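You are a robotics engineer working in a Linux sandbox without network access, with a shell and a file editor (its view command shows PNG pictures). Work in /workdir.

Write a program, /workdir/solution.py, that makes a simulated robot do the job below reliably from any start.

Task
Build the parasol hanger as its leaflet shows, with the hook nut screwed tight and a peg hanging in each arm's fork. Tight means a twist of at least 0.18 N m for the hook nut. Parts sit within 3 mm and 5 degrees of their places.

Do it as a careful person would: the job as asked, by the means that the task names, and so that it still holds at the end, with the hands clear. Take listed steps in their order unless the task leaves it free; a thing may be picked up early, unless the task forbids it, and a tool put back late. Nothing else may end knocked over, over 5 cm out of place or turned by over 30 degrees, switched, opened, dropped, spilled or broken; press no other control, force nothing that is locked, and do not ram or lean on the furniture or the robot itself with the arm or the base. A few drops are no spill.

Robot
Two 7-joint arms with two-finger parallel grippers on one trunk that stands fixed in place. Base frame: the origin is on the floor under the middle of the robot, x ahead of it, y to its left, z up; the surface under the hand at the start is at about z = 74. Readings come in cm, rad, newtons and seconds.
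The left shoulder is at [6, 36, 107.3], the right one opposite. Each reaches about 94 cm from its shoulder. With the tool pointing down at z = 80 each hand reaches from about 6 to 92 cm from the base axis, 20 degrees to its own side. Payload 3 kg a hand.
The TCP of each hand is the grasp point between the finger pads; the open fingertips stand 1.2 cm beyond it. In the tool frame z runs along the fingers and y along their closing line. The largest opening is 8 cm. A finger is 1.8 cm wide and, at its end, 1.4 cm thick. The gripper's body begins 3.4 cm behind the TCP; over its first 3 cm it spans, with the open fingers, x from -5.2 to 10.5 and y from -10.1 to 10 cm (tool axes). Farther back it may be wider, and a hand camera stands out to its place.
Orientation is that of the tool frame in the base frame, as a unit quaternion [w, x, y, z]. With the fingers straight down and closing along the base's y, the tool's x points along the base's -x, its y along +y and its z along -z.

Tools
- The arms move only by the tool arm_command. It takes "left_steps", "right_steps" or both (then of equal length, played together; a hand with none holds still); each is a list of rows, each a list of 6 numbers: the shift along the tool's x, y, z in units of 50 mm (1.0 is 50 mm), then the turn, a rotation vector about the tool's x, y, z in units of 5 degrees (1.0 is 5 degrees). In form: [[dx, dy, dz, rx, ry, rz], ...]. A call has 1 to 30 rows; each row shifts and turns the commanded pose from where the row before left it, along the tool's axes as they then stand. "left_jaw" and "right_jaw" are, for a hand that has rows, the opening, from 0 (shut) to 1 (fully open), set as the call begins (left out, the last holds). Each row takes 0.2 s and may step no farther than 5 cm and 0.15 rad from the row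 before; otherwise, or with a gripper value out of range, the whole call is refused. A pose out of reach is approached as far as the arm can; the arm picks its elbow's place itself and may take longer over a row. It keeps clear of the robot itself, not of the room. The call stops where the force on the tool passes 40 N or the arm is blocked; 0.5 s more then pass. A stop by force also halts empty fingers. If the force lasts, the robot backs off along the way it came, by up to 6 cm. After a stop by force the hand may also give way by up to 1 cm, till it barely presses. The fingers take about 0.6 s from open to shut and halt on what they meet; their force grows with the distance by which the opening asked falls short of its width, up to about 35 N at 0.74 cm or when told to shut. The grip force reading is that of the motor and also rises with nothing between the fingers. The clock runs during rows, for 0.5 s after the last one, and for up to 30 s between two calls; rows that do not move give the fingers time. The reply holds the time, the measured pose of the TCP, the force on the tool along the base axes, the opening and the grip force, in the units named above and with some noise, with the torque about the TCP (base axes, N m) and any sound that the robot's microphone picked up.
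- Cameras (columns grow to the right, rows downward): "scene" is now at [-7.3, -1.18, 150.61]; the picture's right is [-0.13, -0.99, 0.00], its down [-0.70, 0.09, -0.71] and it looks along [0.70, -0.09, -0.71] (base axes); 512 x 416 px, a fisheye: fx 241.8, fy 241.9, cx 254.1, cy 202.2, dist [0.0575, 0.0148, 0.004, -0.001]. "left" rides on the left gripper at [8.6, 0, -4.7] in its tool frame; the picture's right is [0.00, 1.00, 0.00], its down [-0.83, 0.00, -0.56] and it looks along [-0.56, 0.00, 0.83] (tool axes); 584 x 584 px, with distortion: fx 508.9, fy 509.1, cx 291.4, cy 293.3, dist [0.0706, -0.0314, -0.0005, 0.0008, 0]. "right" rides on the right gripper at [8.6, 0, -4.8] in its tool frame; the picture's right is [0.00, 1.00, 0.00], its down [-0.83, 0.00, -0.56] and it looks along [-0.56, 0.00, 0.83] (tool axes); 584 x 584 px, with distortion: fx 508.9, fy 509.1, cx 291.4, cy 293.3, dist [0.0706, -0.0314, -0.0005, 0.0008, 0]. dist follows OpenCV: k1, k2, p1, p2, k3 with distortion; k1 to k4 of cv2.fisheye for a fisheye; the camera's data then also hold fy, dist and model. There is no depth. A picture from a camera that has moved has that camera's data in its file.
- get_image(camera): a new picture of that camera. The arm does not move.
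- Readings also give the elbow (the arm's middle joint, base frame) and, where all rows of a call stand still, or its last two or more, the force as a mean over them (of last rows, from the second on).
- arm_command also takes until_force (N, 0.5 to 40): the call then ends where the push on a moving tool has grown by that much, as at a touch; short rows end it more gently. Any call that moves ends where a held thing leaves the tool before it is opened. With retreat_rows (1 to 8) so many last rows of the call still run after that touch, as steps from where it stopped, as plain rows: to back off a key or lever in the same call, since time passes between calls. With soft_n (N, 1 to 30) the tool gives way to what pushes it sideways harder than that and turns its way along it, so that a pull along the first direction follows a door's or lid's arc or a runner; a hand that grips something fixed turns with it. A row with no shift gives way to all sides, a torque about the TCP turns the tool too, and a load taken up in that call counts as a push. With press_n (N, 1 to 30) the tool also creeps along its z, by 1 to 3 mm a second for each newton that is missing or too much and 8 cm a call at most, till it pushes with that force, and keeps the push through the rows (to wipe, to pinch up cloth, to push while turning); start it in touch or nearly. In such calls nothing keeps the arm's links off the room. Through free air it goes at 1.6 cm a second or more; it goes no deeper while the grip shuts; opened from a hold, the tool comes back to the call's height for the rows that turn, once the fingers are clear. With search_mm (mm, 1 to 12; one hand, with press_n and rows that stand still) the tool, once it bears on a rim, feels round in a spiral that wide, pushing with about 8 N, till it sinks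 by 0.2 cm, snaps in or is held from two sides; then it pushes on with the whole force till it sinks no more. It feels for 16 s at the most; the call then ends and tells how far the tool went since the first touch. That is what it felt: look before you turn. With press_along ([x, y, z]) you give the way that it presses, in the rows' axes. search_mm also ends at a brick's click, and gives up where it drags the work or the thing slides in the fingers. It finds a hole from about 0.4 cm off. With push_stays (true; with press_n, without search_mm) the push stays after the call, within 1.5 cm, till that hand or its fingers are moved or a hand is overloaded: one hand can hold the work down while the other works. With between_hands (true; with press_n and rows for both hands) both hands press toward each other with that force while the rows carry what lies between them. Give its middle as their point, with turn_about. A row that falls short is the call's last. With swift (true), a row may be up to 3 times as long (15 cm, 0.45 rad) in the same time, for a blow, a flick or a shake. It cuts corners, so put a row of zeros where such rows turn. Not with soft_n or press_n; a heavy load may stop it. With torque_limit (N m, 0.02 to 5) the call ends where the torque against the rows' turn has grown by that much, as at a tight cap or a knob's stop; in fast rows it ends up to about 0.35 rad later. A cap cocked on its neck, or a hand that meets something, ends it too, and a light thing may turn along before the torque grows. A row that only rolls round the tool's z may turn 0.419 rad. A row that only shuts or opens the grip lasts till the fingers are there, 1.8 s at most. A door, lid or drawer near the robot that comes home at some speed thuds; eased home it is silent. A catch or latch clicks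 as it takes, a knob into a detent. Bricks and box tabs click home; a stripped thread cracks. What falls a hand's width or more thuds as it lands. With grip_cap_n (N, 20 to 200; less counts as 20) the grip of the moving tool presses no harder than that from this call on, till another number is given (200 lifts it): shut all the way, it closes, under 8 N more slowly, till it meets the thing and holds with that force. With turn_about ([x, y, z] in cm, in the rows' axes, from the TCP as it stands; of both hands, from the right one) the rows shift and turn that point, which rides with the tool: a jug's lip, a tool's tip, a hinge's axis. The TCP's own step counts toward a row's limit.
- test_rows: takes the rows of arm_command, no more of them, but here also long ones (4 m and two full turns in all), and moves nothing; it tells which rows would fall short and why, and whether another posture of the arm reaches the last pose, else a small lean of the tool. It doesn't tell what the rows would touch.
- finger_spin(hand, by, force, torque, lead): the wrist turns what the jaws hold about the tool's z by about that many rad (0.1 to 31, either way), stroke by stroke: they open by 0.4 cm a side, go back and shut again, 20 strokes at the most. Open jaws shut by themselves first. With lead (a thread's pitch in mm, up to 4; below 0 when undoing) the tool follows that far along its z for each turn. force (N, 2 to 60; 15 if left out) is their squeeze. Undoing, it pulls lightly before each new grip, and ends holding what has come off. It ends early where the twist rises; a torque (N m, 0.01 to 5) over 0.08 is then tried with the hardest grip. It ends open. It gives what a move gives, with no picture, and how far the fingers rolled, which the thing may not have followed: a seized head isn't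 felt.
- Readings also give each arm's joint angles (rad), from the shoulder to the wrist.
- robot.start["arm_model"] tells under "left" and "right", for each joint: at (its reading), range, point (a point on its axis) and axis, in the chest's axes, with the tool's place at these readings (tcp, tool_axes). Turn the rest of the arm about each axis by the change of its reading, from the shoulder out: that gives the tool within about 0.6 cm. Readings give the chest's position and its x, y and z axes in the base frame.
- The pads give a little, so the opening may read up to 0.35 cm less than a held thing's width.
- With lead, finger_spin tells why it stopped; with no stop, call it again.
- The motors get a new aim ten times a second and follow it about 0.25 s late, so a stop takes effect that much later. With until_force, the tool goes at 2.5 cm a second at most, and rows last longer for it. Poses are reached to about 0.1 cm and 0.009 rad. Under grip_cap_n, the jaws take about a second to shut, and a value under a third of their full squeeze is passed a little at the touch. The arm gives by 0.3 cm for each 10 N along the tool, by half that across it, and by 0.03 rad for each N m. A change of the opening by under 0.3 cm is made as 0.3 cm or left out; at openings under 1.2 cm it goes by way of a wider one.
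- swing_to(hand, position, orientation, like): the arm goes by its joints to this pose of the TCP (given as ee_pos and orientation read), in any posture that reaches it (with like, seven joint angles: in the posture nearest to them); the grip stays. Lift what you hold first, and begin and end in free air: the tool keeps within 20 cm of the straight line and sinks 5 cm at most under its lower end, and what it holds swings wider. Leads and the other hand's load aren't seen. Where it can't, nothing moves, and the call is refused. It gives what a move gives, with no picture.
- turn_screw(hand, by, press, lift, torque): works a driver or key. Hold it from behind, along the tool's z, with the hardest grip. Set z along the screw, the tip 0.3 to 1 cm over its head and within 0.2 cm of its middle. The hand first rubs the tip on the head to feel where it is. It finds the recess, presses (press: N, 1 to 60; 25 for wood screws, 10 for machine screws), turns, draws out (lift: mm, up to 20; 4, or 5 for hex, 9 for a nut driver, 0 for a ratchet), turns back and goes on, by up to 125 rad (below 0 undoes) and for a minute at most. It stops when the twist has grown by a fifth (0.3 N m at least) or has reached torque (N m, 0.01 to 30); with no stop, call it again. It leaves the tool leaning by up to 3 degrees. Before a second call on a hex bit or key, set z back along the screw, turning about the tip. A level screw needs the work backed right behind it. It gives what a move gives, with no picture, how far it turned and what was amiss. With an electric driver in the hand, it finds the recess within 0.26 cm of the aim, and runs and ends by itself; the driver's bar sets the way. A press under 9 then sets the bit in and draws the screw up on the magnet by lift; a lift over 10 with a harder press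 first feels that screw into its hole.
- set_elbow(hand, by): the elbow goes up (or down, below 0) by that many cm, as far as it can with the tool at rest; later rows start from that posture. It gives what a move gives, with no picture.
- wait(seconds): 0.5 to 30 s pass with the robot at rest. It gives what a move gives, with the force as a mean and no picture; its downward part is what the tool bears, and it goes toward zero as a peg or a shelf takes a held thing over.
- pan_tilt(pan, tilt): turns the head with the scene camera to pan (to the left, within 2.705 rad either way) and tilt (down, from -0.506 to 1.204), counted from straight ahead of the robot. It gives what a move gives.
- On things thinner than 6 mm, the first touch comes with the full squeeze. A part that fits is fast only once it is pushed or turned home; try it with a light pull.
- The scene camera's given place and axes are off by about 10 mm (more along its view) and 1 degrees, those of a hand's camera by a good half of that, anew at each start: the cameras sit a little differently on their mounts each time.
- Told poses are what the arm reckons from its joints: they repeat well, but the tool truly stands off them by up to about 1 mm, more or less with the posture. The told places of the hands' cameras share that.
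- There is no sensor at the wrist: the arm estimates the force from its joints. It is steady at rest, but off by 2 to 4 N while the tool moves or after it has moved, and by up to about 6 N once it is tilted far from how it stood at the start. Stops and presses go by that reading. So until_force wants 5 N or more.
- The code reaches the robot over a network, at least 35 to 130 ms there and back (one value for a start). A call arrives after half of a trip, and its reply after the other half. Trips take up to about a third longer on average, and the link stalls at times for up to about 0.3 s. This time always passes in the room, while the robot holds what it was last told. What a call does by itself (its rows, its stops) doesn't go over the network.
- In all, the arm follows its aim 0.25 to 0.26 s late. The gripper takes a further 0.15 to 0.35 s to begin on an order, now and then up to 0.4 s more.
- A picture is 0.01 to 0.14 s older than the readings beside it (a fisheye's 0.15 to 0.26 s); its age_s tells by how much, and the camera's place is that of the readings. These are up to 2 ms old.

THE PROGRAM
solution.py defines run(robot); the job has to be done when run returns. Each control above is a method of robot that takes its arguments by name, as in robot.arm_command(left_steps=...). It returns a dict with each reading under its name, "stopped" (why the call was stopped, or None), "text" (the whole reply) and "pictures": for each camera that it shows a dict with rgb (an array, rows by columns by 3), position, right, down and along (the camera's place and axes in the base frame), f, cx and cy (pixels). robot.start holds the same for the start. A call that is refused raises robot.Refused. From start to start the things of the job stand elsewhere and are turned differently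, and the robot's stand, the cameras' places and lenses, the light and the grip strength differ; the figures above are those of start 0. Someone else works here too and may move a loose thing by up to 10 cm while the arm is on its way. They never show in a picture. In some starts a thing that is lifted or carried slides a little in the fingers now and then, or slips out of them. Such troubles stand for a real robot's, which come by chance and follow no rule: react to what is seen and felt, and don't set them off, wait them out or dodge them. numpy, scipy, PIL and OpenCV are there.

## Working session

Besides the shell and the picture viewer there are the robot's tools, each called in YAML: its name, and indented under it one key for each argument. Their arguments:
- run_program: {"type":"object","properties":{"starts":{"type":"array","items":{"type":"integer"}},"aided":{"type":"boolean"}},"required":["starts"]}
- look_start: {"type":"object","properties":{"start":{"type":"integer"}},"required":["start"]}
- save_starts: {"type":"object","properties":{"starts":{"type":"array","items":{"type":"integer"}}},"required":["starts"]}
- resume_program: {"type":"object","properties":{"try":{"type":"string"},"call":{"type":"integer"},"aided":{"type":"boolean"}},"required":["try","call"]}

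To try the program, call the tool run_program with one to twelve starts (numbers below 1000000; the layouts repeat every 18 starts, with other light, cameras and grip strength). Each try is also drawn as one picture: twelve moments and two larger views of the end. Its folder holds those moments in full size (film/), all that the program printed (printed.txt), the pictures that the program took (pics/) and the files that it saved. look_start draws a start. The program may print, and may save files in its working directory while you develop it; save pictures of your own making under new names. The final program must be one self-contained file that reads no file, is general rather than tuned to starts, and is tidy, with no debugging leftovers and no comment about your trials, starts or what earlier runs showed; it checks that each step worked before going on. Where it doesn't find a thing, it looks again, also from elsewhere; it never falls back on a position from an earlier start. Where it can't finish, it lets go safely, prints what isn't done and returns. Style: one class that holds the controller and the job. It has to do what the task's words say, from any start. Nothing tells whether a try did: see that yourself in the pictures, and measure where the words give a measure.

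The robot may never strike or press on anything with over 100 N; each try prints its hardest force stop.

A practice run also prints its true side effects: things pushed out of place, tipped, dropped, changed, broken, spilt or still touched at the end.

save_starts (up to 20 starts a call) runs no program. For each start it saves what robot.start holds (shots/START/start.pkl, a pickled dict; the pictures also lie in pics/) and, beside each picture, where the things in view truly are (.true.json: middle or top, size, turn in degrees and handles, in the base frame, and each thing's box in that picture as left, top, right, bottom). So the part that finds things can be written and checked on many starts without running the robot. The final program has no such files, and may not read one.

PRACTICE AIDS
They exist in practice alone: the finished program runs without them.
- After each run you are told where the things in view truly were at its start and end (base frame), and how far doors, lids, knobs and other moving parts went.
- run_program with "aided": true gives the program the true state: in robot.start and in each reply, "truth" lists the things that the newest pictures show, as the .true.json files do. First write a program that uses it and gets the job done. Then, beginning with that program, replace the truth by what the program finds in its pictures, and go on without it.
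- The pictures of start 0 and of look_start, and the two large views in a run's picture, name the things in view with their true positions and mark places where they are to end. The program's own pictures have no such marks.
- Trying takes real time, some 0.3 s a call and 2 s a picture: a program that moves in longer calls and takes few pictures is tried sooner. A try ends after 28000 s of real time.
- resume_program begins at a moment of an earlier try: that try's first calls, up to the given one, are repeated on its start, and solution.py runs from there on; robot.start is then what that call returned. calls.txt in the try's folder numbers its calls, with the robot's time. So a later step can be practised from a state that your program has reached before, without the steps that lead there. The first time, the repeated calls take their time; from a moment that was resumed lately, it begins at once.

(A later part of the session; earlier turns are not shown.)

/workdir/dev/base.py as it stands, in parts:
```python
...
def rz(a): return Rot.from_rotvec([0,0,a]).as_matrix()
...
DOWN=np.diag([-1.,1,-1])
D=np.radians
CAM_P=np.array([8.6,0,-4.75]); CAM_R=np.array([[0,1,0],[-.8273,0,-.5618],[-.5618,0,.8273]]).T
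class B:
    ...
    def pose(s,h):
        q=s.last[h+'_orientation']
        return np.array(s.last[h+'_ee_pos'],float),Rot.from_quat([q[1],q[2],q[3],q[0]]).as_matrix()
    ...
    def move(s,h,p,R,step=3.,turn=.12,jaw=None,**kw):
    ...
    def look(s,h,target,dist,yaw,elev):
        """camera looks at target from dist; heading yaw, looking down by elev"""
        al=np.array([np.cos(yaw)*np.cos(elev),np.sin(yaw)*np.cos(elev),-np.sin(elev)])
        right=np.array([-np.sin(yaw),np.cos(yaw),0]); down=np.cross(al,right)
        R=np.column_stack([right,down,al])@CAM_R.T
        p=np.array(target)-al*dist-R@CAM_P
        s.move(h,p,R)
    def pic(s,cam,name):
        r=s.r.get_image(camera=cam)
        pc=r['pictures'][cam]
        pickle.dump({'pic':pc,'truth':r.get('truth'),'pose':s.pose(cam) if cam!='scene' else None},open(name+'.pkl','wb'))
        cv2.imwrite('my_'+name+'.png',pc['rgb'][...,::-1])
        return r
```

View /workdir/v/leaf1.png

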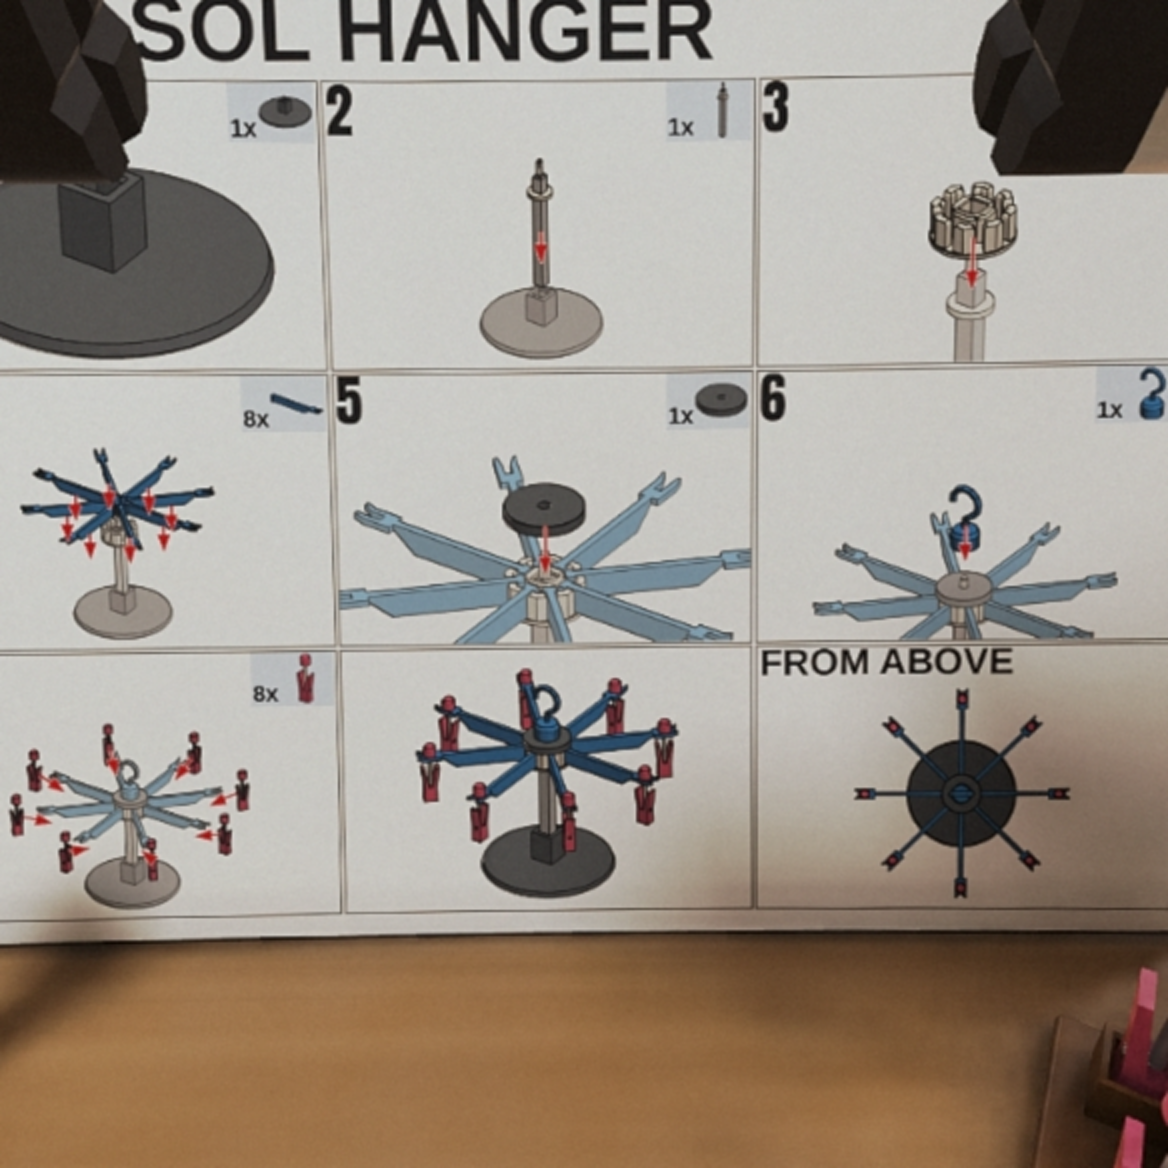

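View /workdir/runs/002_start0/film.png

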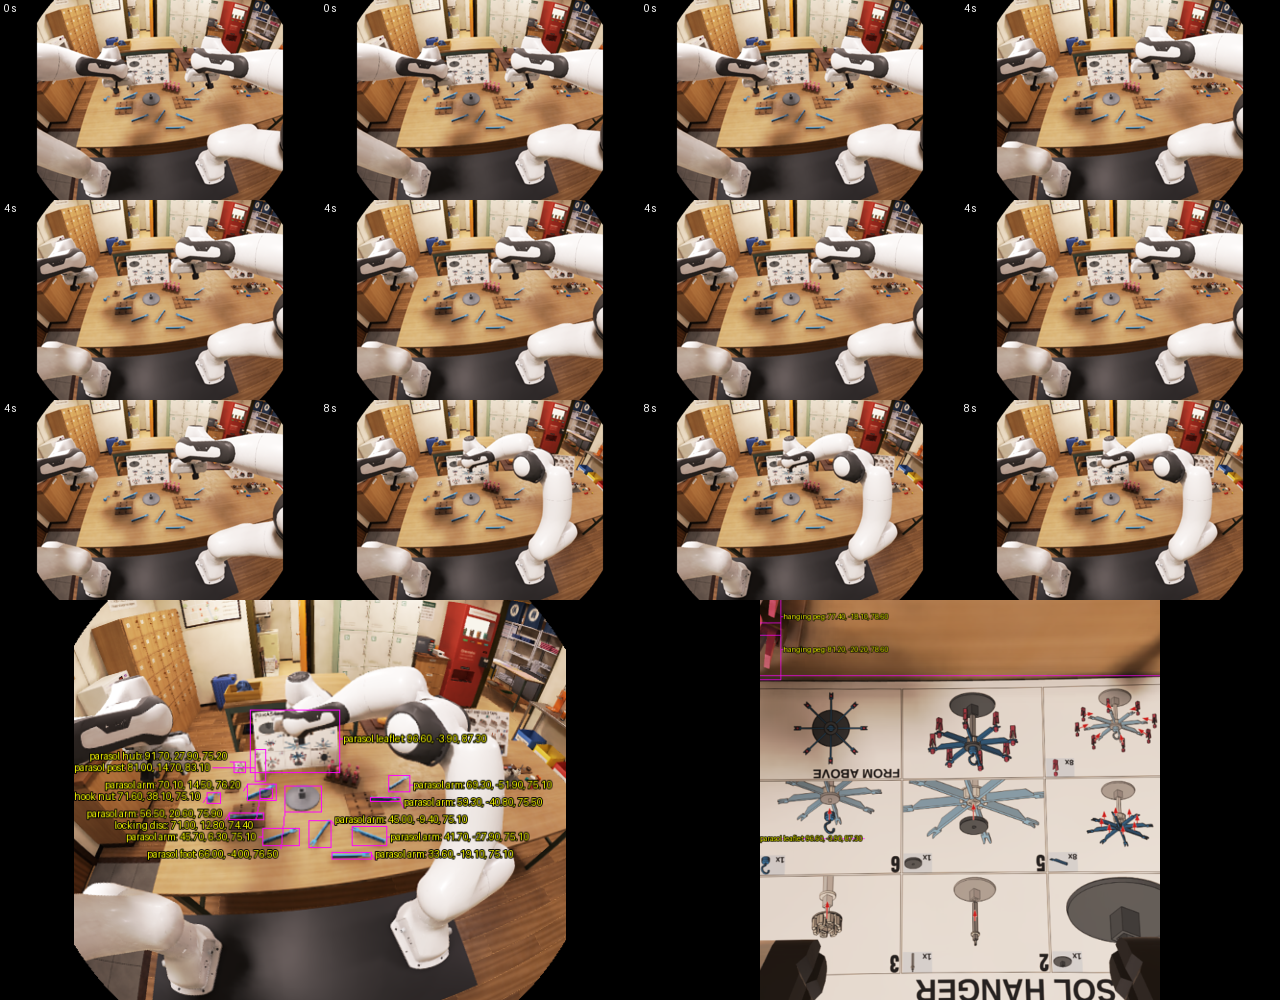

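```bash
cd /workdir; python3 -c "
import pickle
d=pickle.load(open('runs/002_start0/s0.pkl','rb'))
for t in d['truth']:
    if t['name'] not in ('parasol arm','hanging peg'): print(t)
"
cat dev/base.py > solution.py; cat >> solution.py <<'EOF'
def run(robot):
    b=B(robot)
    b.move('left',[45,35,112],DOWN)
    # leaflet panels
    for i,(y,z,x) in enumerate([(-4,91,98),(-14,91,98),(-4,84,95),(7,84,95),(-14,84,95),(2,78.5,92.5)]):
        b.look('right',[x,y,z],20 if i<5 else 24,0,D(35)); b.pic('right','leaf%d'%i)
    b.move('right',[55,-20,105],DOWN)
    # foot
    b.look('right',[66,-4,77],20,0,D(89)); b.pic('right','foot0')
    b.look('right',[66,-4,77],20,0,D(50)); b.pic('right','foot1')
    b.move('right',[55,-20,105],DOWN)
    # pegs
    b.look('right',[73,-24,79],22,0,D(56)); b.pic('right','peg0')
    b.look('right',[73,-24,79],22,D(-29),D(40)); b.pic('right','peg1')
    b.look('right',[72,-28,79],22,D(61),D(40)); b.pic('right','peg2')
    b.look('right',[75,-24,79],22,D(0),D(89)); b.pic('right','peg3')
    b.move('right',[50,-25,100],DOWN)
    # arm at 41.7,-27.9 yaw 56
    b.look('right',[41.7,-27.9,75.1],17,D(-34),D(89.9)); b.pic('right','arm0')
    b.look('right',[41.7,-27.9,75.1],18,D(-34),D(40)); b.pic('right','arm1')
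    c=np.array([41.7,-27.9,75.1]); u=np.array([np.cos(D(56)),np.sin(D(56)),0])
    b.look('right',c-6*u,12,D(-34),D(60)); b.pic('right','arm2')
    b.look('right',c+6*u,12,D(-34),D(60)); b.pic('right','arm3')
    b.look('right',c-6*u,13,D(56),D(56)); b.pic('right','arm4')
    b.move('right',[45,-35,110],DOWN)
    # left: hub, post, nut, disc
    b.move('left',[70,30,108],DOWN)
    b.look('left',[71.6,38.1,75.1],15,D(-26),D(60)); b.pic('left','nut0')
    b.look('left',[71.6,38.1,75.1],15,D(-26),D(89)); b.pic('left','nut1')
    b.look('left',[71.6,38.1,75.1],15,D(50),D(50)); b.pic('left','nut2')
    b.move('left',[75,32,100],DOWN)
    b.look('left',[91.7,27.9,75.2],13,D(0),D(60)); b.pic('left','hub0')
    b.look('left',[91.7,27.9,75.2],14,D(0),D(80)); b.pic('left','hub1')
    b.move('left',[75,32,105],DOWN)
    b.look('left',[81,14.7,90],14,D(-18),D(40)); b.pic('left','post0')
    b.look('left',[81,14.7,84],26,D(-18),D(30)); b.pic('left','post1')
    b.look('left',[71,12.8,75],17,D(0),D(65)); b.pic('left','disc0')
    b.look('left',[56.5,20.6,75],20,D(0),D(65)); b.pic('left','rack0')
EOF
```

```text
{'name': 'parasol post', 'centre': [81.0, 14.7, 83.1], 'size': [3.2, 3.2, 18.2], 'yaw': 162.0, 'tilt': 0, 'foot_top_z': [74.0, 92.2]}
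{'name': 'parasol hub', 'centre': [91.7, 27.9, 75.2], 'size': [5.9, 5.9, 2.4], 'yaw': 66.0, 'tilt': 0, 'foot_top_z': [74.0, 76.4]}
{'name': 'locking disc', 'centre': [71.0, 12.8, 74.4], 'size': [5.8, 5.8, 0.9], 'yaw': -88.0, 'tilt': 0, 'foot_top_z': [74.0, 74.9]}
```

run_program:
  starts: [0]
  aided: true

```text
start 0: the program ran to its end; ended at 85 s after 60 calls; force stops 0; side effects: none; picture: runs/003_start0/film.png
truly, at the start (base frame, cm): parasol post middle [81.0, 14.7, 83.1], turned 162.0 degrees; parasol hub middle [91.7, 27.9, 75.2], turned 66.0 degrees; locking disc middle [71.0, 12.8, 74.4], turned -88.0 degrees; parasol arm middle [45.0, -9.4, 75.1], turned 142.0 degrees; hanging peg middle [77.4, -18.1, 78.6], turned -119.0 degrees; parasol arm middle [56.5, 20.6, 75.9], turned 89.0 degrees; hanging peg middle [75.3, -21.7, 78.6], turned -119.0 degrees; parasol arm middle [70.1, 14.5, 76.2], turned -73.0 degrees; hanging peg middle [73.3, -25.4, 78.6], turned -119.0 degrees; parasol arm middle [45.7, 6.3, 75.1], turned -73.0 degrees; hanging peg middle [71.3, -29.1, 78.6], turned -119.0 degrees; parasol arm middle [33.6, -19.1, 75.1], turned -98.0 degrees; hanging peg middle [81.2, -20.2, 78.6], turned -119.0 degrees; parasol arm middle [69.3, -51.9, 75.1], turned -62.0 degrees; hanging peg middle [79.2, -23.9, 78.6], turned -119.0 degrees; parasol arm middle [41.7, -27.9, 75.1], turned 56.0 degrees
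truly, at the end (base frame, cm): parasol post middle [81.0, 14.7, 83.1], turned 162.0 degrees; locking disc middle [71.0, 12.8, 74.4], turned -88.0 degrees; parasol arm middle [45.0, -9.4, 75.1], turned 142.0 degrees; hanging peg middle [77.4, -18.1, 78.6], turned -119.0 degrees; parasol arm middle [56.5, 20.6, 75.9], turned 89.0 degrees; hanging peg middle [75.3, -21.7, 78.6], turned -119.0 degrees; parasol arm middle [70.1, 14.5, 76.2], turned -73.0 degrees; hanging peg middle [73.3, -25.4, 78.6], turned -119.0 degrees; parasol arm middle [45.7, 6.3, 75.1], turned -73.0 degrees; hanging peg middle [71.3, -29.1, 78.6], turned -119.0 degrees; parasol arm middle [33.6, -19.1, 75.1], turned -98.0 degrees; hanging peg middle [81.2, -20.2, 78.6], turned -119.0 degrees; parasol arm middle [69.3, -51.9, 75.1], turned -62.0 degrees; hanging peg middle [79.2, -23.9, 78.6], turned -119.0 degrees; parasol arm middle [41.7, -27.9, 75.1], turned 56.0 degrees; hanging peg middle [77.1, -27.5, 78.6], turned -119.0 degrees
w 7.99 t 26.2
right move [ 69.28 -24.    92.46] err [-0.01 -0.1   0.1 ] [-0.23 -0.18 -0.11] F [-0.9, -0.2, 0.4] w 7.99 t 29.0
right move [ 66.63 -20.47  90.92] err [ 0.04 -0.08 -0.06] [ 0.25  0.2  -0.2 ] F [-0.1, -0.6, -0.7] w 7.99 t 30.8
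right move [ 68.47 -34.37  90.92] err [0.02 0.12 0.08] [-0.4  -0.34  0.6 ] F [-0.1, -0.2, 0.6] w 7.99 t 34.5
right move [ 79.21 -24.    92.31] err [-2.47 -2.42 -0.27] [ 5.9  -9.54 12.16] F [0.6, 0.1, 0.2] w 7.99 t 38.2
right move [ 50 -25 100] err [ 0.08  0.14 -0.12] [-0.11  0.34  0.11] F [0.2, 0.3, 1.2] w 7.99 t 42.2
right move [ 45.37 -30.38  83.35] err [ 0.15 -0.1   0.03] [ 0.05 -0.41  0.  ] F [-0.3, 0.1, 0.3] w 7.99 t 44.2
right move [ 38.2  -25.54  84.44] err [-0.03 -0.01  0.06] [-0.08 -0.03 -0.17] F [-1.2, -0.9, 0.9] w 7.99 t 47.0
right move [ 40.19 -34.12  80.13] err [ 0.02  0.   -0.1 ] [-0.06  0.03  0.25] F [-1.1, 0.6, 0.0] w 7.99 t 48.7
right move [ 46.9  -24.17  80.13] err [-0.08 -0.03  0.03] [ 0.15 -0.03  0.03] F [-0.6, -1.5, 1.0] w 7.99 t 51.2
right move [ 39.08 -31.78  81.1 ] err [ 0.04 -0.02  0.05] [-0.22  0.1  -0.05] F [-0.5, -0.5, 0.1] w 7.99 t 55.1
right move [ 45 -35 110] err [-0.08  0.03  0.1 ] [ 0.11 -0.23  0.  ] F [0.3, -0.7, 0.4] w 7.99 t 58.3
left move [ 70  30 108] err [0.07 0.09 0.  ] [0.   0.23 0.  ] F [-1.0, -0.7, -1.4] w 7.99 t 60.7
left move [72.26 37.78 82.73] err [ 0.05  0.02 -0.03] [-0.2  -0.25 -0.12] F [0.6, -0.2, -1.1] w 7.99 t 63.1
left move [75.5  36.2  81.42] err [-0.19 -0.04 -0.09] [-0.38 -0.8   0.24] F [0.5, 2.4, -2.2] w 7.99 t 65.2
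left move [71.21 37.64 82.74] err [ 0.03 -0.04  0.13] [ 0.17  0.08 -0.1 ] F [0.2, 0.3, -0.8] w 7.99 t 68.8
left move [ 75  32 100] err [-0.03  0.03 -0.05] [ 0.23  0.11 -0.23] F [-1.6, 0.4, 0.0] w 7.99 t 71.4
left move [93.43 27.9  81.09] err [-7.85  1.73  7.93] [ 0.11 -2.   -0.  ] F [-1.1, -0.8, -0.7] w 7.99 t 73.5
left move [95.17 27.9  81.13] err [-9.62  1.73  7.87] [ 1.100e-01 -2.177e+01 -2.000e-02] F [0.2, -1.6, -1.9] w 7.99 t 74.5
left move [ 75  32 105] err [-0.02  0.03 -0.02] [-0.34  0.23 -0.11] F [1.6, 0.7, -2.5] w 7.99 t 77.0
left move [79.9  15.06 96.77] err [ 0.19  0.1  -0.01] [ 0.01 -0.13  0.22] F [0.0, -0.5, -1.1] w 7.99 t 79.0
left move [68.92 18.63 96.47] err [-0.14 -0.03  0.03] [-0.15 -0.26 -0.09] F [0.4, -2.8, -2.2] w 7.99 t 80.6
left move [71.55 12.8  84.35] err [ 0.05 -0.04  0.04] [0.25 0.34 0.21] F [-0.1, 0.2, 0.0] w 7.99 t 82.6
left move [55.78 20.6  87.06] err [-0.06  0.14 -0.17] [ 0.01 -0.35  0.11] F [-2.6, 1.4, -3.6] w 7.99 t 84.7
```

```bash
cd /workdir; cat > dev/mont.py <<'EOF'
import sys,cv2,numpy as np
out,cols,scale=sys.argv[1],int(sys.argv[2]),float(sys.argv[3])
ims=[]
for f in sys.argv[4:]:
    im=cv2.imread(f)
    if im is None: print('missing',f); continue
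    if im.shape[:2]==(584,584): im=im[::-1,::-1]
    im=cv2.resize(im,None,fx=scale,fy=scale,interpolation=cv2.INTER_CUBIC if scale>1 else cv2.INTER_AREA)
    cv2.putText(im,f.split('/')[-1][:-4],(4,im.shape[0]-6),0,.5,(0,255,255),1)
    ims.append(im)
H=max(i.shape[0] for i in ims);W=max(i.shape[1] for i in ims)
ims=[cv2.copyMakeBorder(i,0,H-i.shape[0],0,W-i.shape[1],0) for i in ims]
while len(ims)%cols: ims.append(np.zeros_like(ims[0]))
cv2.imwrite(out,np.vstack([np.hstack(ims[i:i+cols]) for i in range(0,len(ims),cols)]))
EOF
R=runs/003_start0; python3 dev/mont.py v/a.png 3 1 $R/my_leaf[0-5].png;  python3 dev/mont.py v/b.png 3 1 $R/my_foot*.png $R/my_peg*.png; python3 dev/mont.py v/c.png 3 1 $R/my_arm*.png $R/my_rack0.png; python3 dev/mont.py v/d.png 3 1 $R/my_nut*.png $R/my_hub0.png $R/my_post*.png; python3 -c "
import pickle,glob
S={}
for f in glob.glob('$R/*.pkl'):
    for t in pickle.load(open(f,'rb'))['truth']:
        if t['name'] not in ('parasol arm','hanging peg'): S[t['name']]=t
for t in S.values(): print(t)
"
```

```text
{'name': 'locking disc', 'centre': [71.0, 12.8, 74.4], 'size': [5.8, 5.8, 0.9], 'yaw': -88.0, 'tilt': 0, 'foot_top_z': [74.0, 74.9]}
{'name': 'hook nut', 'centre': [71.6, 38.1, 75.1], 'size': [4.0, 3.0, 7.2], 'yaw': 64.0, 'tilt': 101, 'foot_top_z': [72.6, 77.6]}
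{'name': 'arm comb', 'centre': [58.3, 20.0, 74.8], 'size': [15.0, 14.0, 1.6], 'yaw': -91.0, 'tilt': 0, 'foot_top_z': [74.0, 75.6]}
{'name': 'post block', 'centre': [77.0, 29.5, 75.8], 'size': [7.0, 7.0, 3.6], 'yaw': -90.0, 'tilt': 0, 'foot_top_z': [74.0, 77.6]}
{'name': 'parasol foot', 'centre': [66.0, -4.0, 76.5], 'size': [16.0, 16.0, 5.0], 'yaw': -90.0, 'tilt': 0, 'foot_top_z': [74.0, 79.0]}
{'name': 'parasol post', 'centre': [81.0, 14.7, 83.1], 'size': [3.2, 3.2, 18.2], 'yaw': 162.0, 'tilt': 0, 'foot_top_z': [74.0, 92.2]}
{'name': 'parasol hub', 'centre': [91.7, 27.9, 75.2], 'size': [5.9, 5.9, 2.4], 'yaw': 66.0, 'tilt': 0, 'foot_top_z': [74.0, 76.4]}
{'name': 'peg block', 'centre': [76.2, -24.6, 75.2], 'size': [17.0, 8.4, 2.4], 'yaw': -119.0, 'tilt': 0, 'foot_top_z': [74.0, 76.4]}
{'name': 'parasol leaflet', 'centre': [96.6, -3.9, 87.3], 'size': [42.0, 19.3, 26.5], 'yaw': -90.0, 'tilt': 0, 'foot_top_z': [74.0, 100.5]}
```

View /workdir/v/a.png

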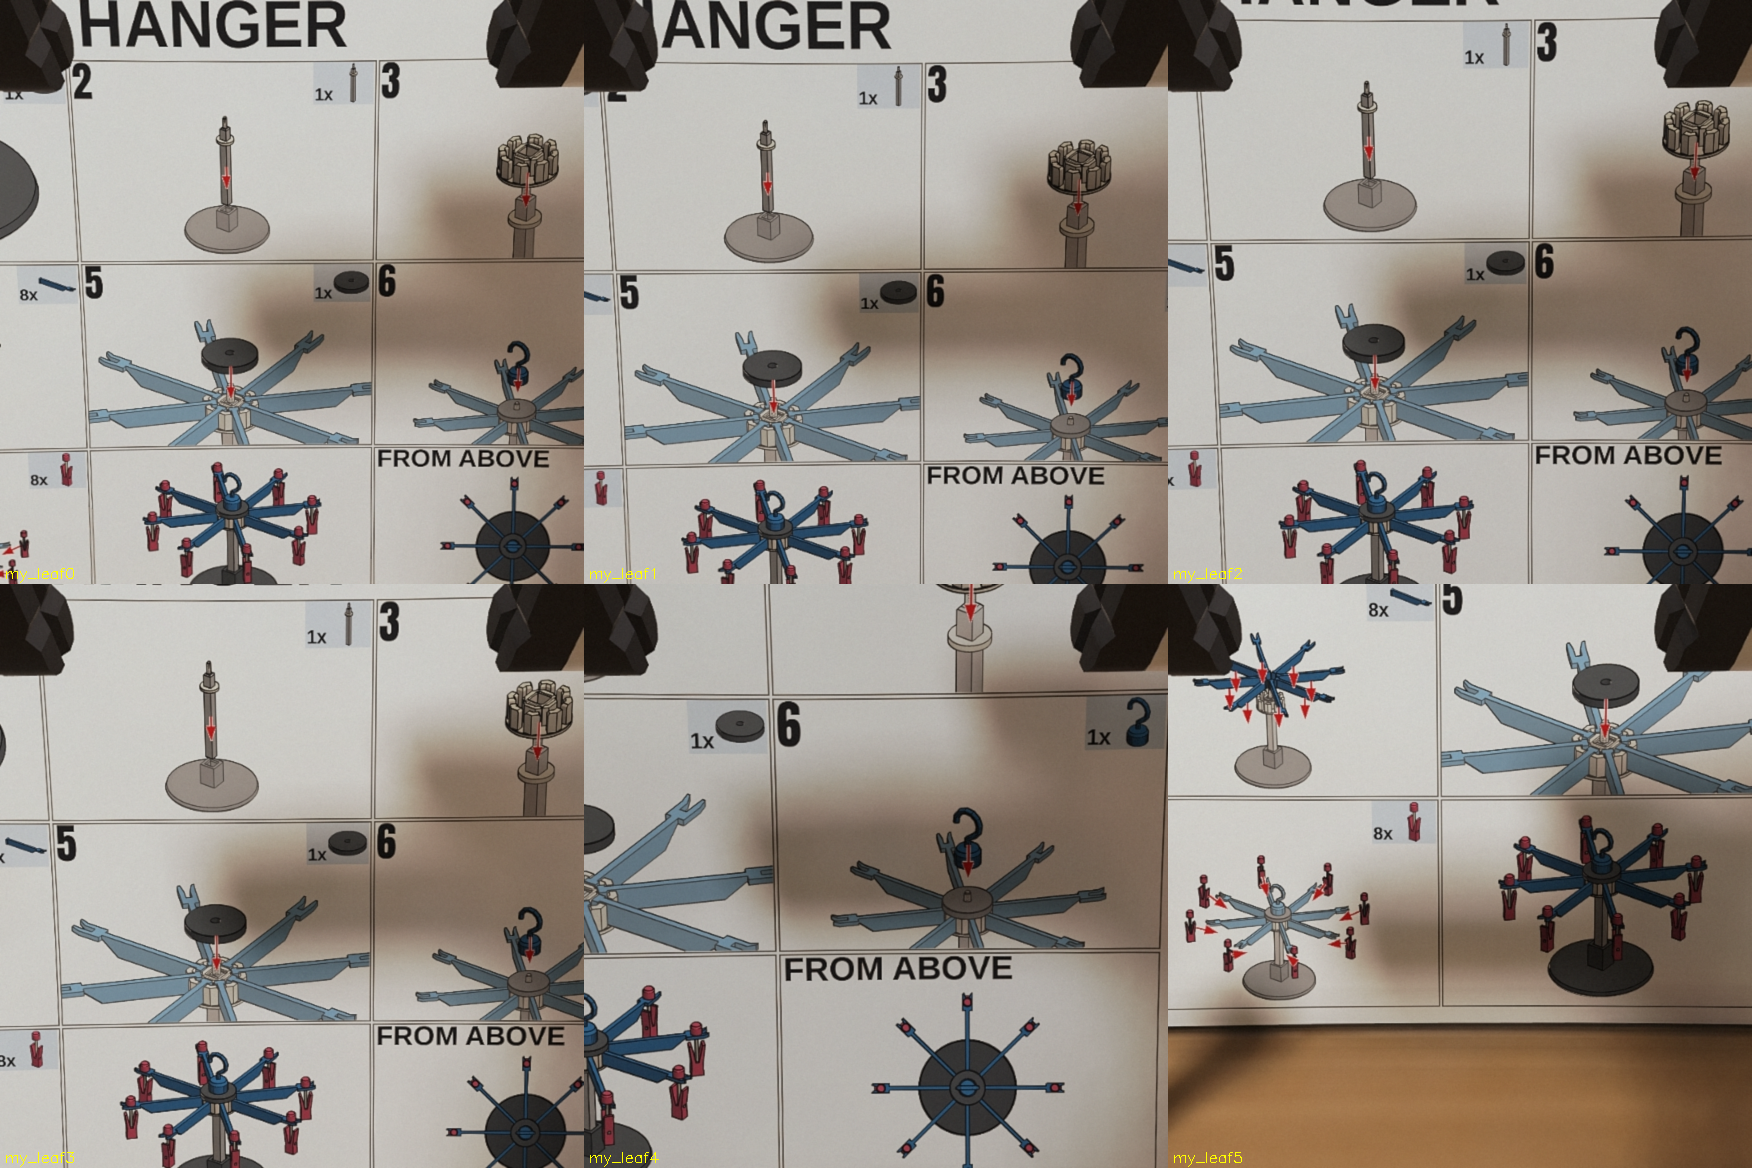

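View /workdir/v/b.png

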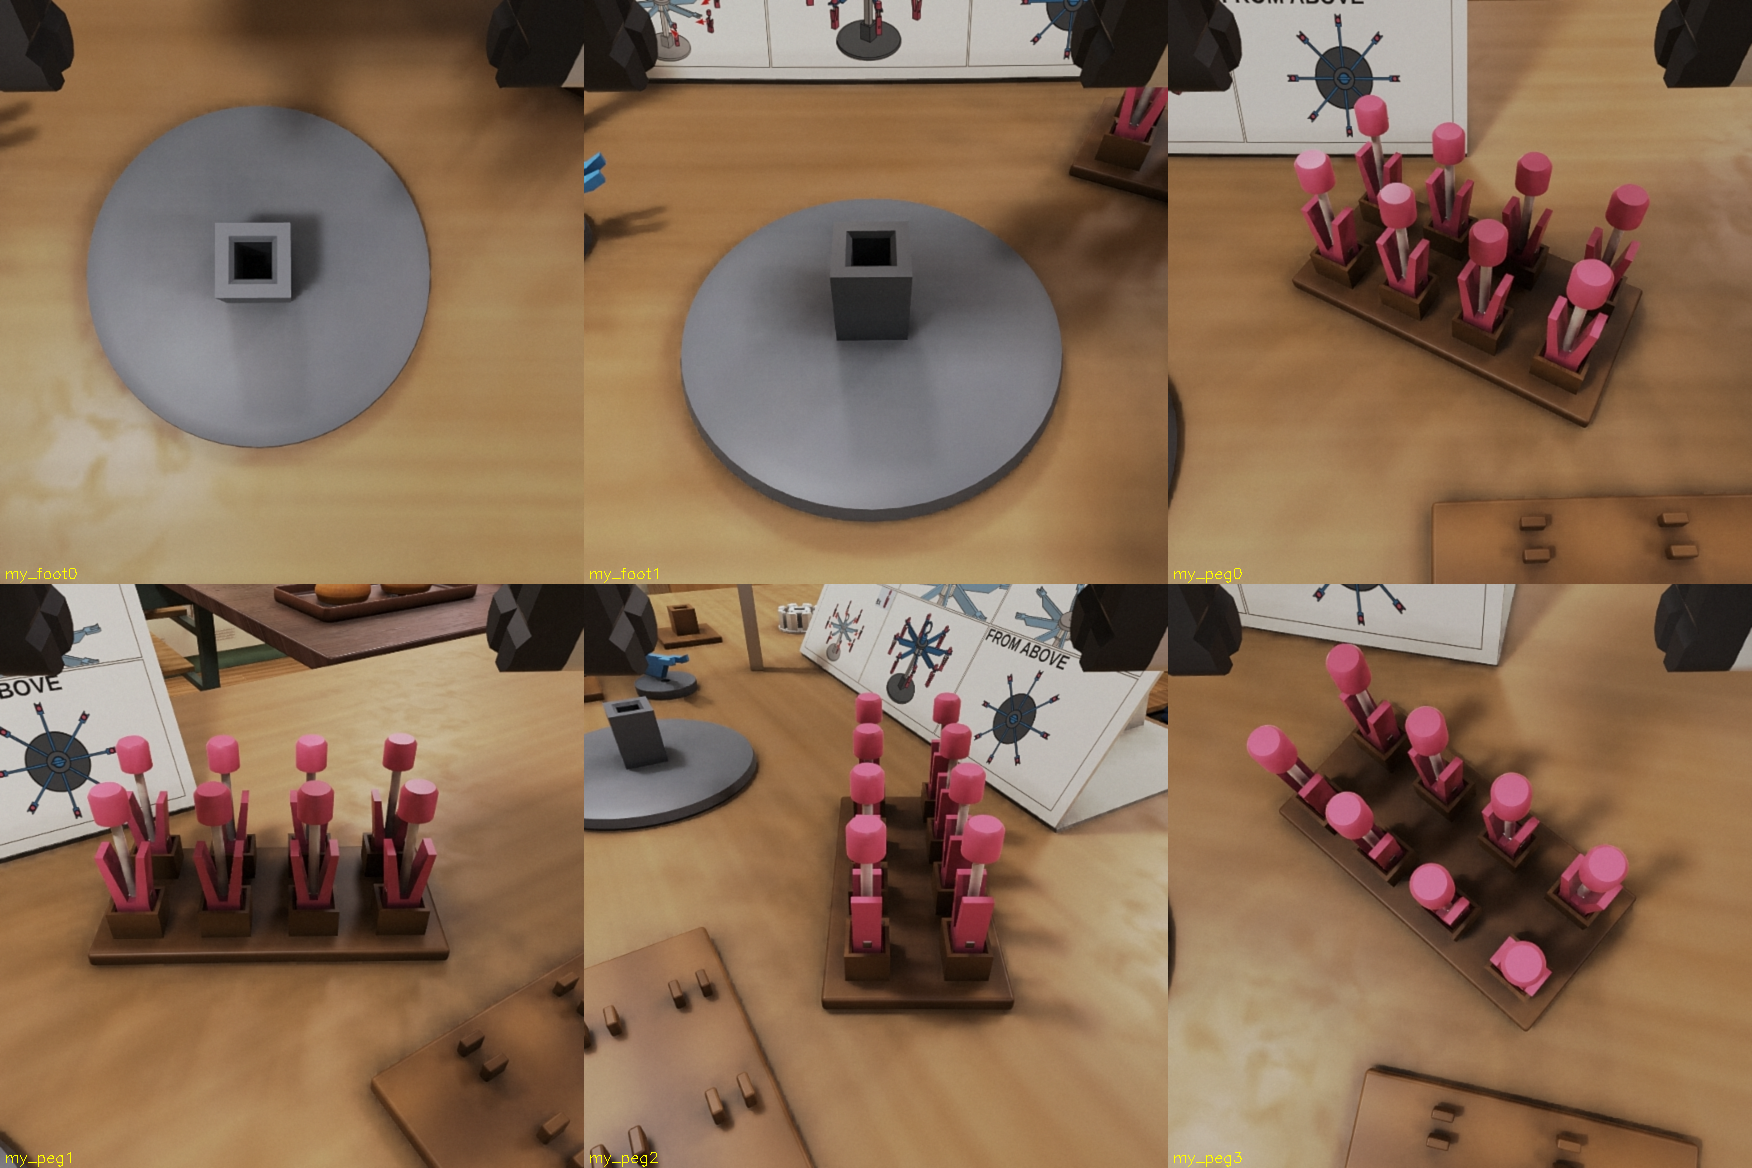

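View /workdir/v/c.png

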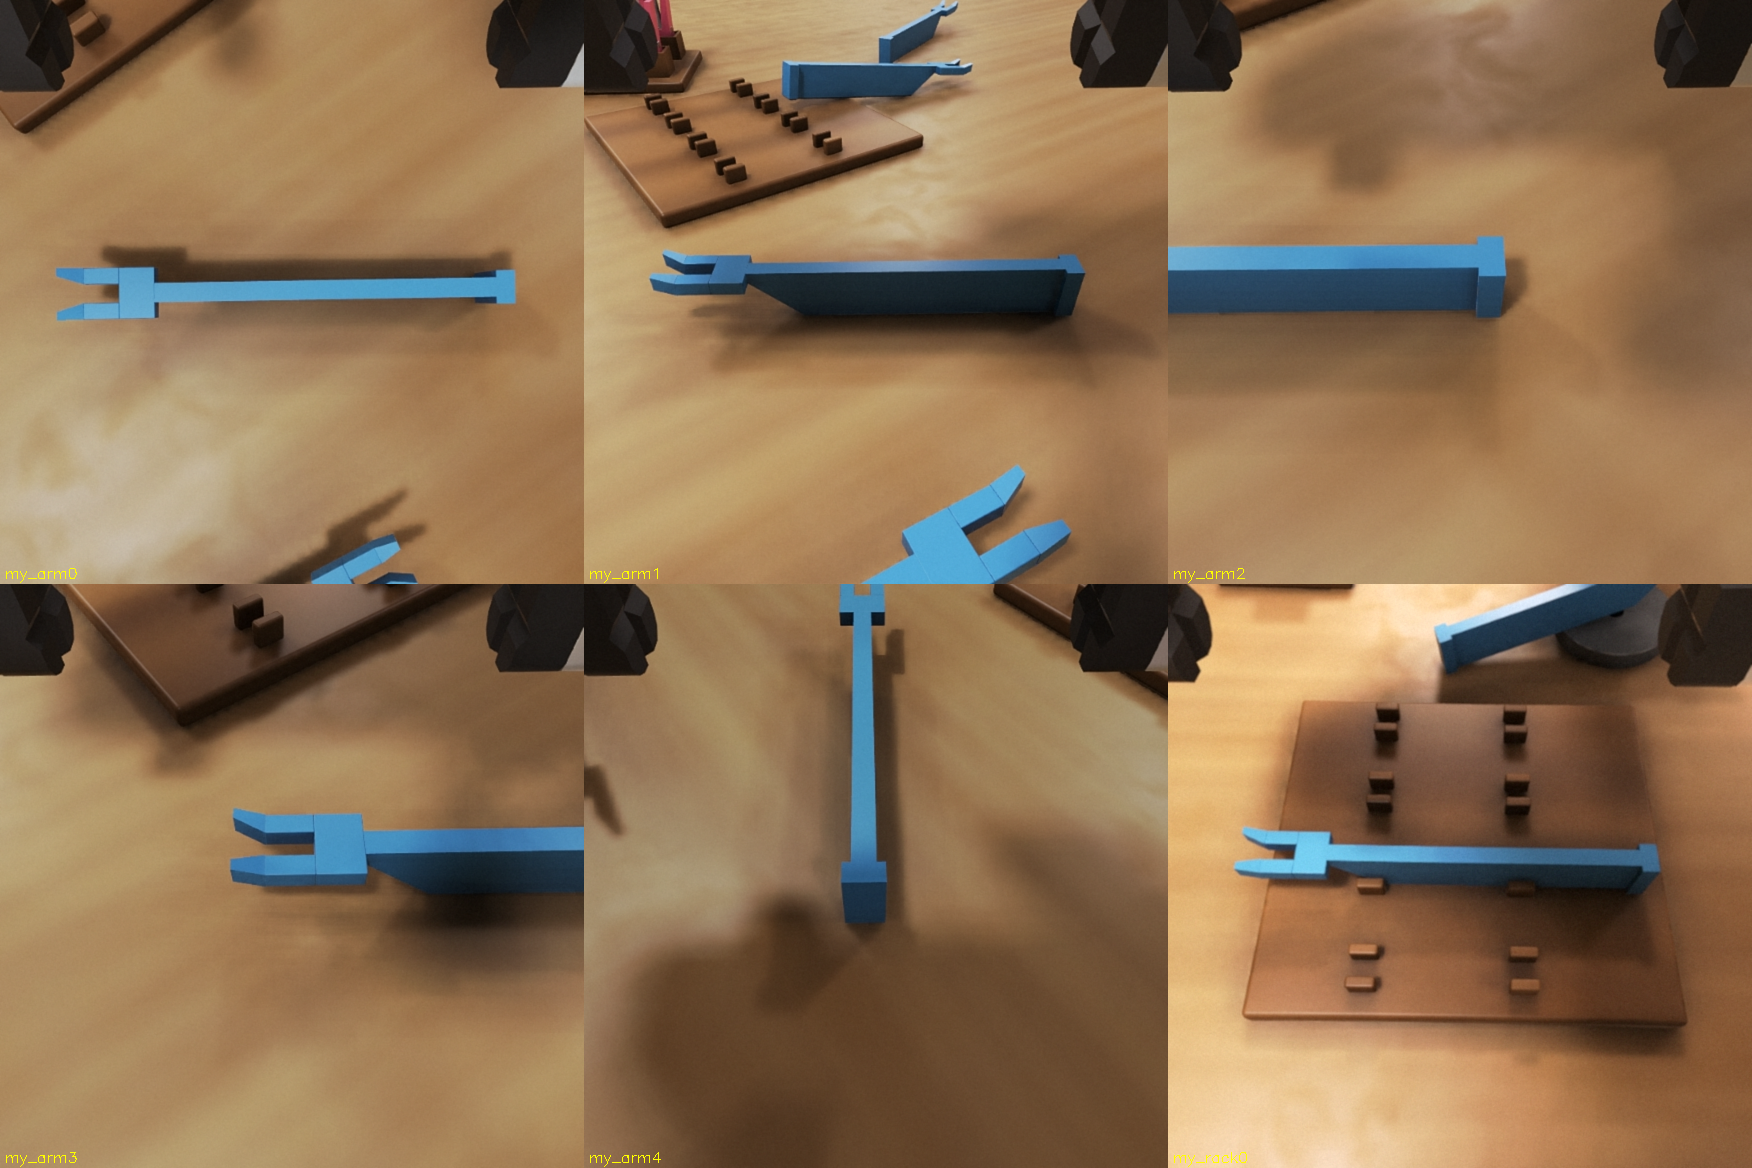

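View /workdir/v/d.png

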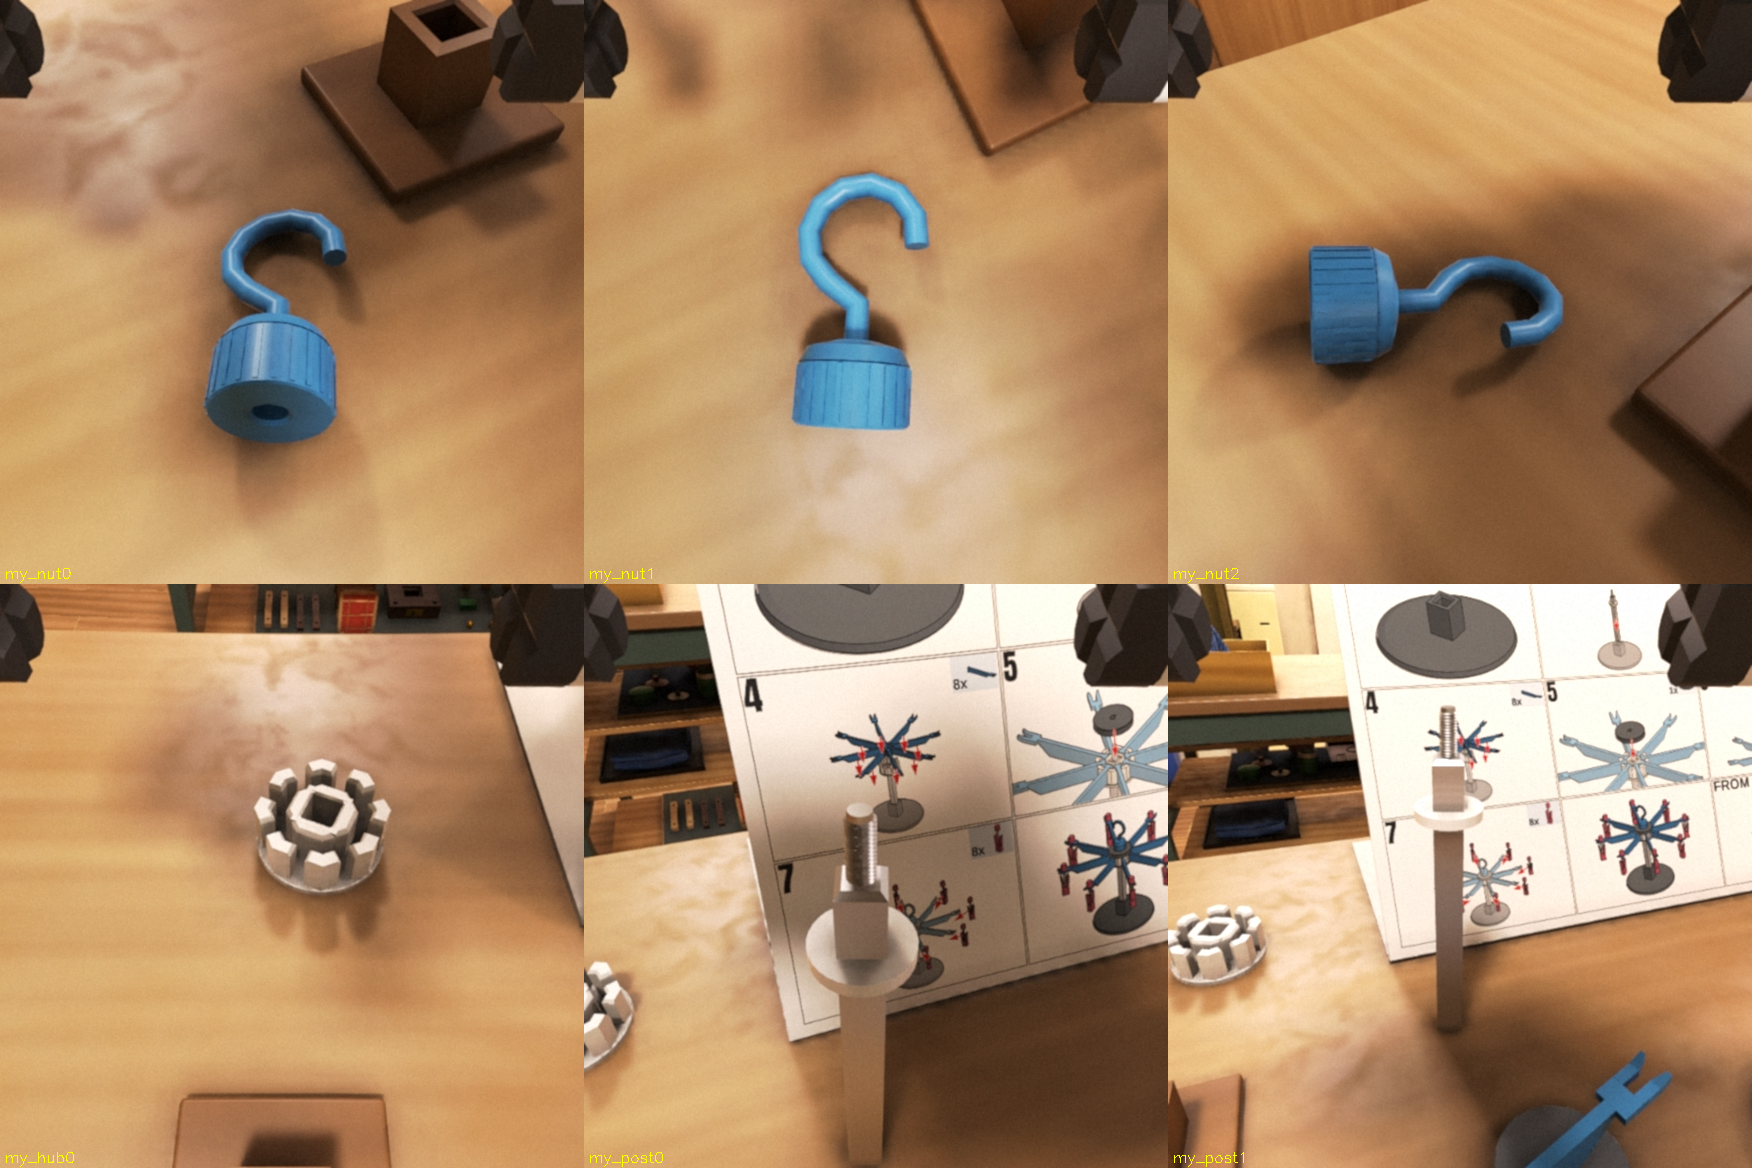

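```bash
cd /workdir; cat >> dev/base.py <<'EOF'
    def lookpose(s,target,dist,yaw,elev,roll=0):
        al=np.array([np.cos(yaw)*np.cos(elev),np.sin(yaw)*np.cos(elev),-np.sin(elev)])
        right=np.array([-np.sin(yaw),np.cos(yaw),0]); down=np.cross(al,right)
        R=np.column_stack([right,down,al])@rz(roll)@CAM_R.T
        return np.array(target)-al*dist-R@CAM_P,R
    def swing(s,h,p,R,like=None):
        q=Rot.from_matrix(R).as_quat()
        kw={} if like is None else {'like':list(like)}
        t0=s.last['t']
        try:
            s.last=s.r.swing_to(hand=h,position=list(map(float,p)),orientation=[q[3],q[0],q[1],q[2]],**kw)
        except s.r.Refused as e:
            print('refused',e); return False
        p1,R1=s.pose(h)
        print(h,'swing',np.round(p,2),'err',np.round(p1-p,2),np.round(np.degrees(Rot.from_matrix(R1@R.T).as_rotvec()),2),s.last[h+'_joint angles'],'dt',round(s.last['t']-t0,1),s.last['stopped'])
        return True
EOF
cat dev/base.py > solution.py; cat >> solution.py <<'EOF'
def run(robot):
    import time
    b=B(robot); t0=time.time()
    b.swing('right',[40,-42,112],DOWN); print(b.last['text'])
    b.swing('left',[40,42,112],DOWN)
    r=robot.test_rows(left_steps=[[0,0,0,0,0,30],[-12,0,0,0,0,0]]); print(r.keys(),r['text'])
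    r=robot.test_rows(left_steps=[[0,0,0,0,0,-30],[1,0,0,0,0,0]]); print(r['text'])
    for h,sg in (('left',1),('right',-1)):
        for i,(d,yaw,el,roll) in enumerate([(45,-10,45,0),(45,-40,45,0),(45,15,45,0),(42,-15,62,0),(45,-15,35,0),(45,-20,50,60),(45,-20,50,-60),(45,-20,55,110),(45,-20,55,-110)]):
            p,R=b.lookpose([88,0,82],d,D(yaw*sg),D(el),D(roll))
            if b.swing(h,p,R): b.pic(h,f'cal_{h}{i}')
        b.swing(h,[40,42*sg,112],DOWN)
        for j,w in enumerate((.5,0,1)):
            b.last=robot.arm_command(**{h+'_steps':[[0]*6]*3,h+'_jaw':w}); print(b.last[h+'_gripper_width'],b.last['t']); b.pic(h,f'fin_{h}{j}')
    print('real',time.time()-t0,b.last['t'])
    hub=[46,1.3,76]
    b.swing('right',[46,-5,100],DOWN)
    for i,(d,yaw,el) in enumerate([(13,0,89),(12,0,60),(12,22,56),(12,67,56),(14,0,35),(12,-45,70)]):
        b.look('right',hub,d,D(yaw),D(el)); b.pic('right',f'hub{i}')
    b.move('right',[50,-10,100],DOWN)
    b.look('right',[73.9,-4.6,75],15,D(20),D(60)); b.pic('right','disc0')
    b.look('right',[73.9,-4.6,75],16,D(45),D(75)); b.pic('right','disc1')
    b.move('right',[60,-10,100],DOWN)
    for i,(d,yaw,el) in enumerate([(16,27,45),(16,60,45),(22,45,25),(14,45,70)]):
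        b.look('right',[70.4,7.7,89],d,D(yaw),D(el)); b.pic('right',f'post{i}')
    b.move('right',[55,-20,105],DOWN)
    for i,(d,yaw,el) in enumerate([(16,-18,45),(16,72,45),(18,20,30)]):
        b.look('right',[65.5,-32.2,79],d,D(yaw),D(el)); b.pic('right',f'peg{i}')
    print('real',time.time()-t0,b.last['t'])
EOF
```

```text
(no output)
```

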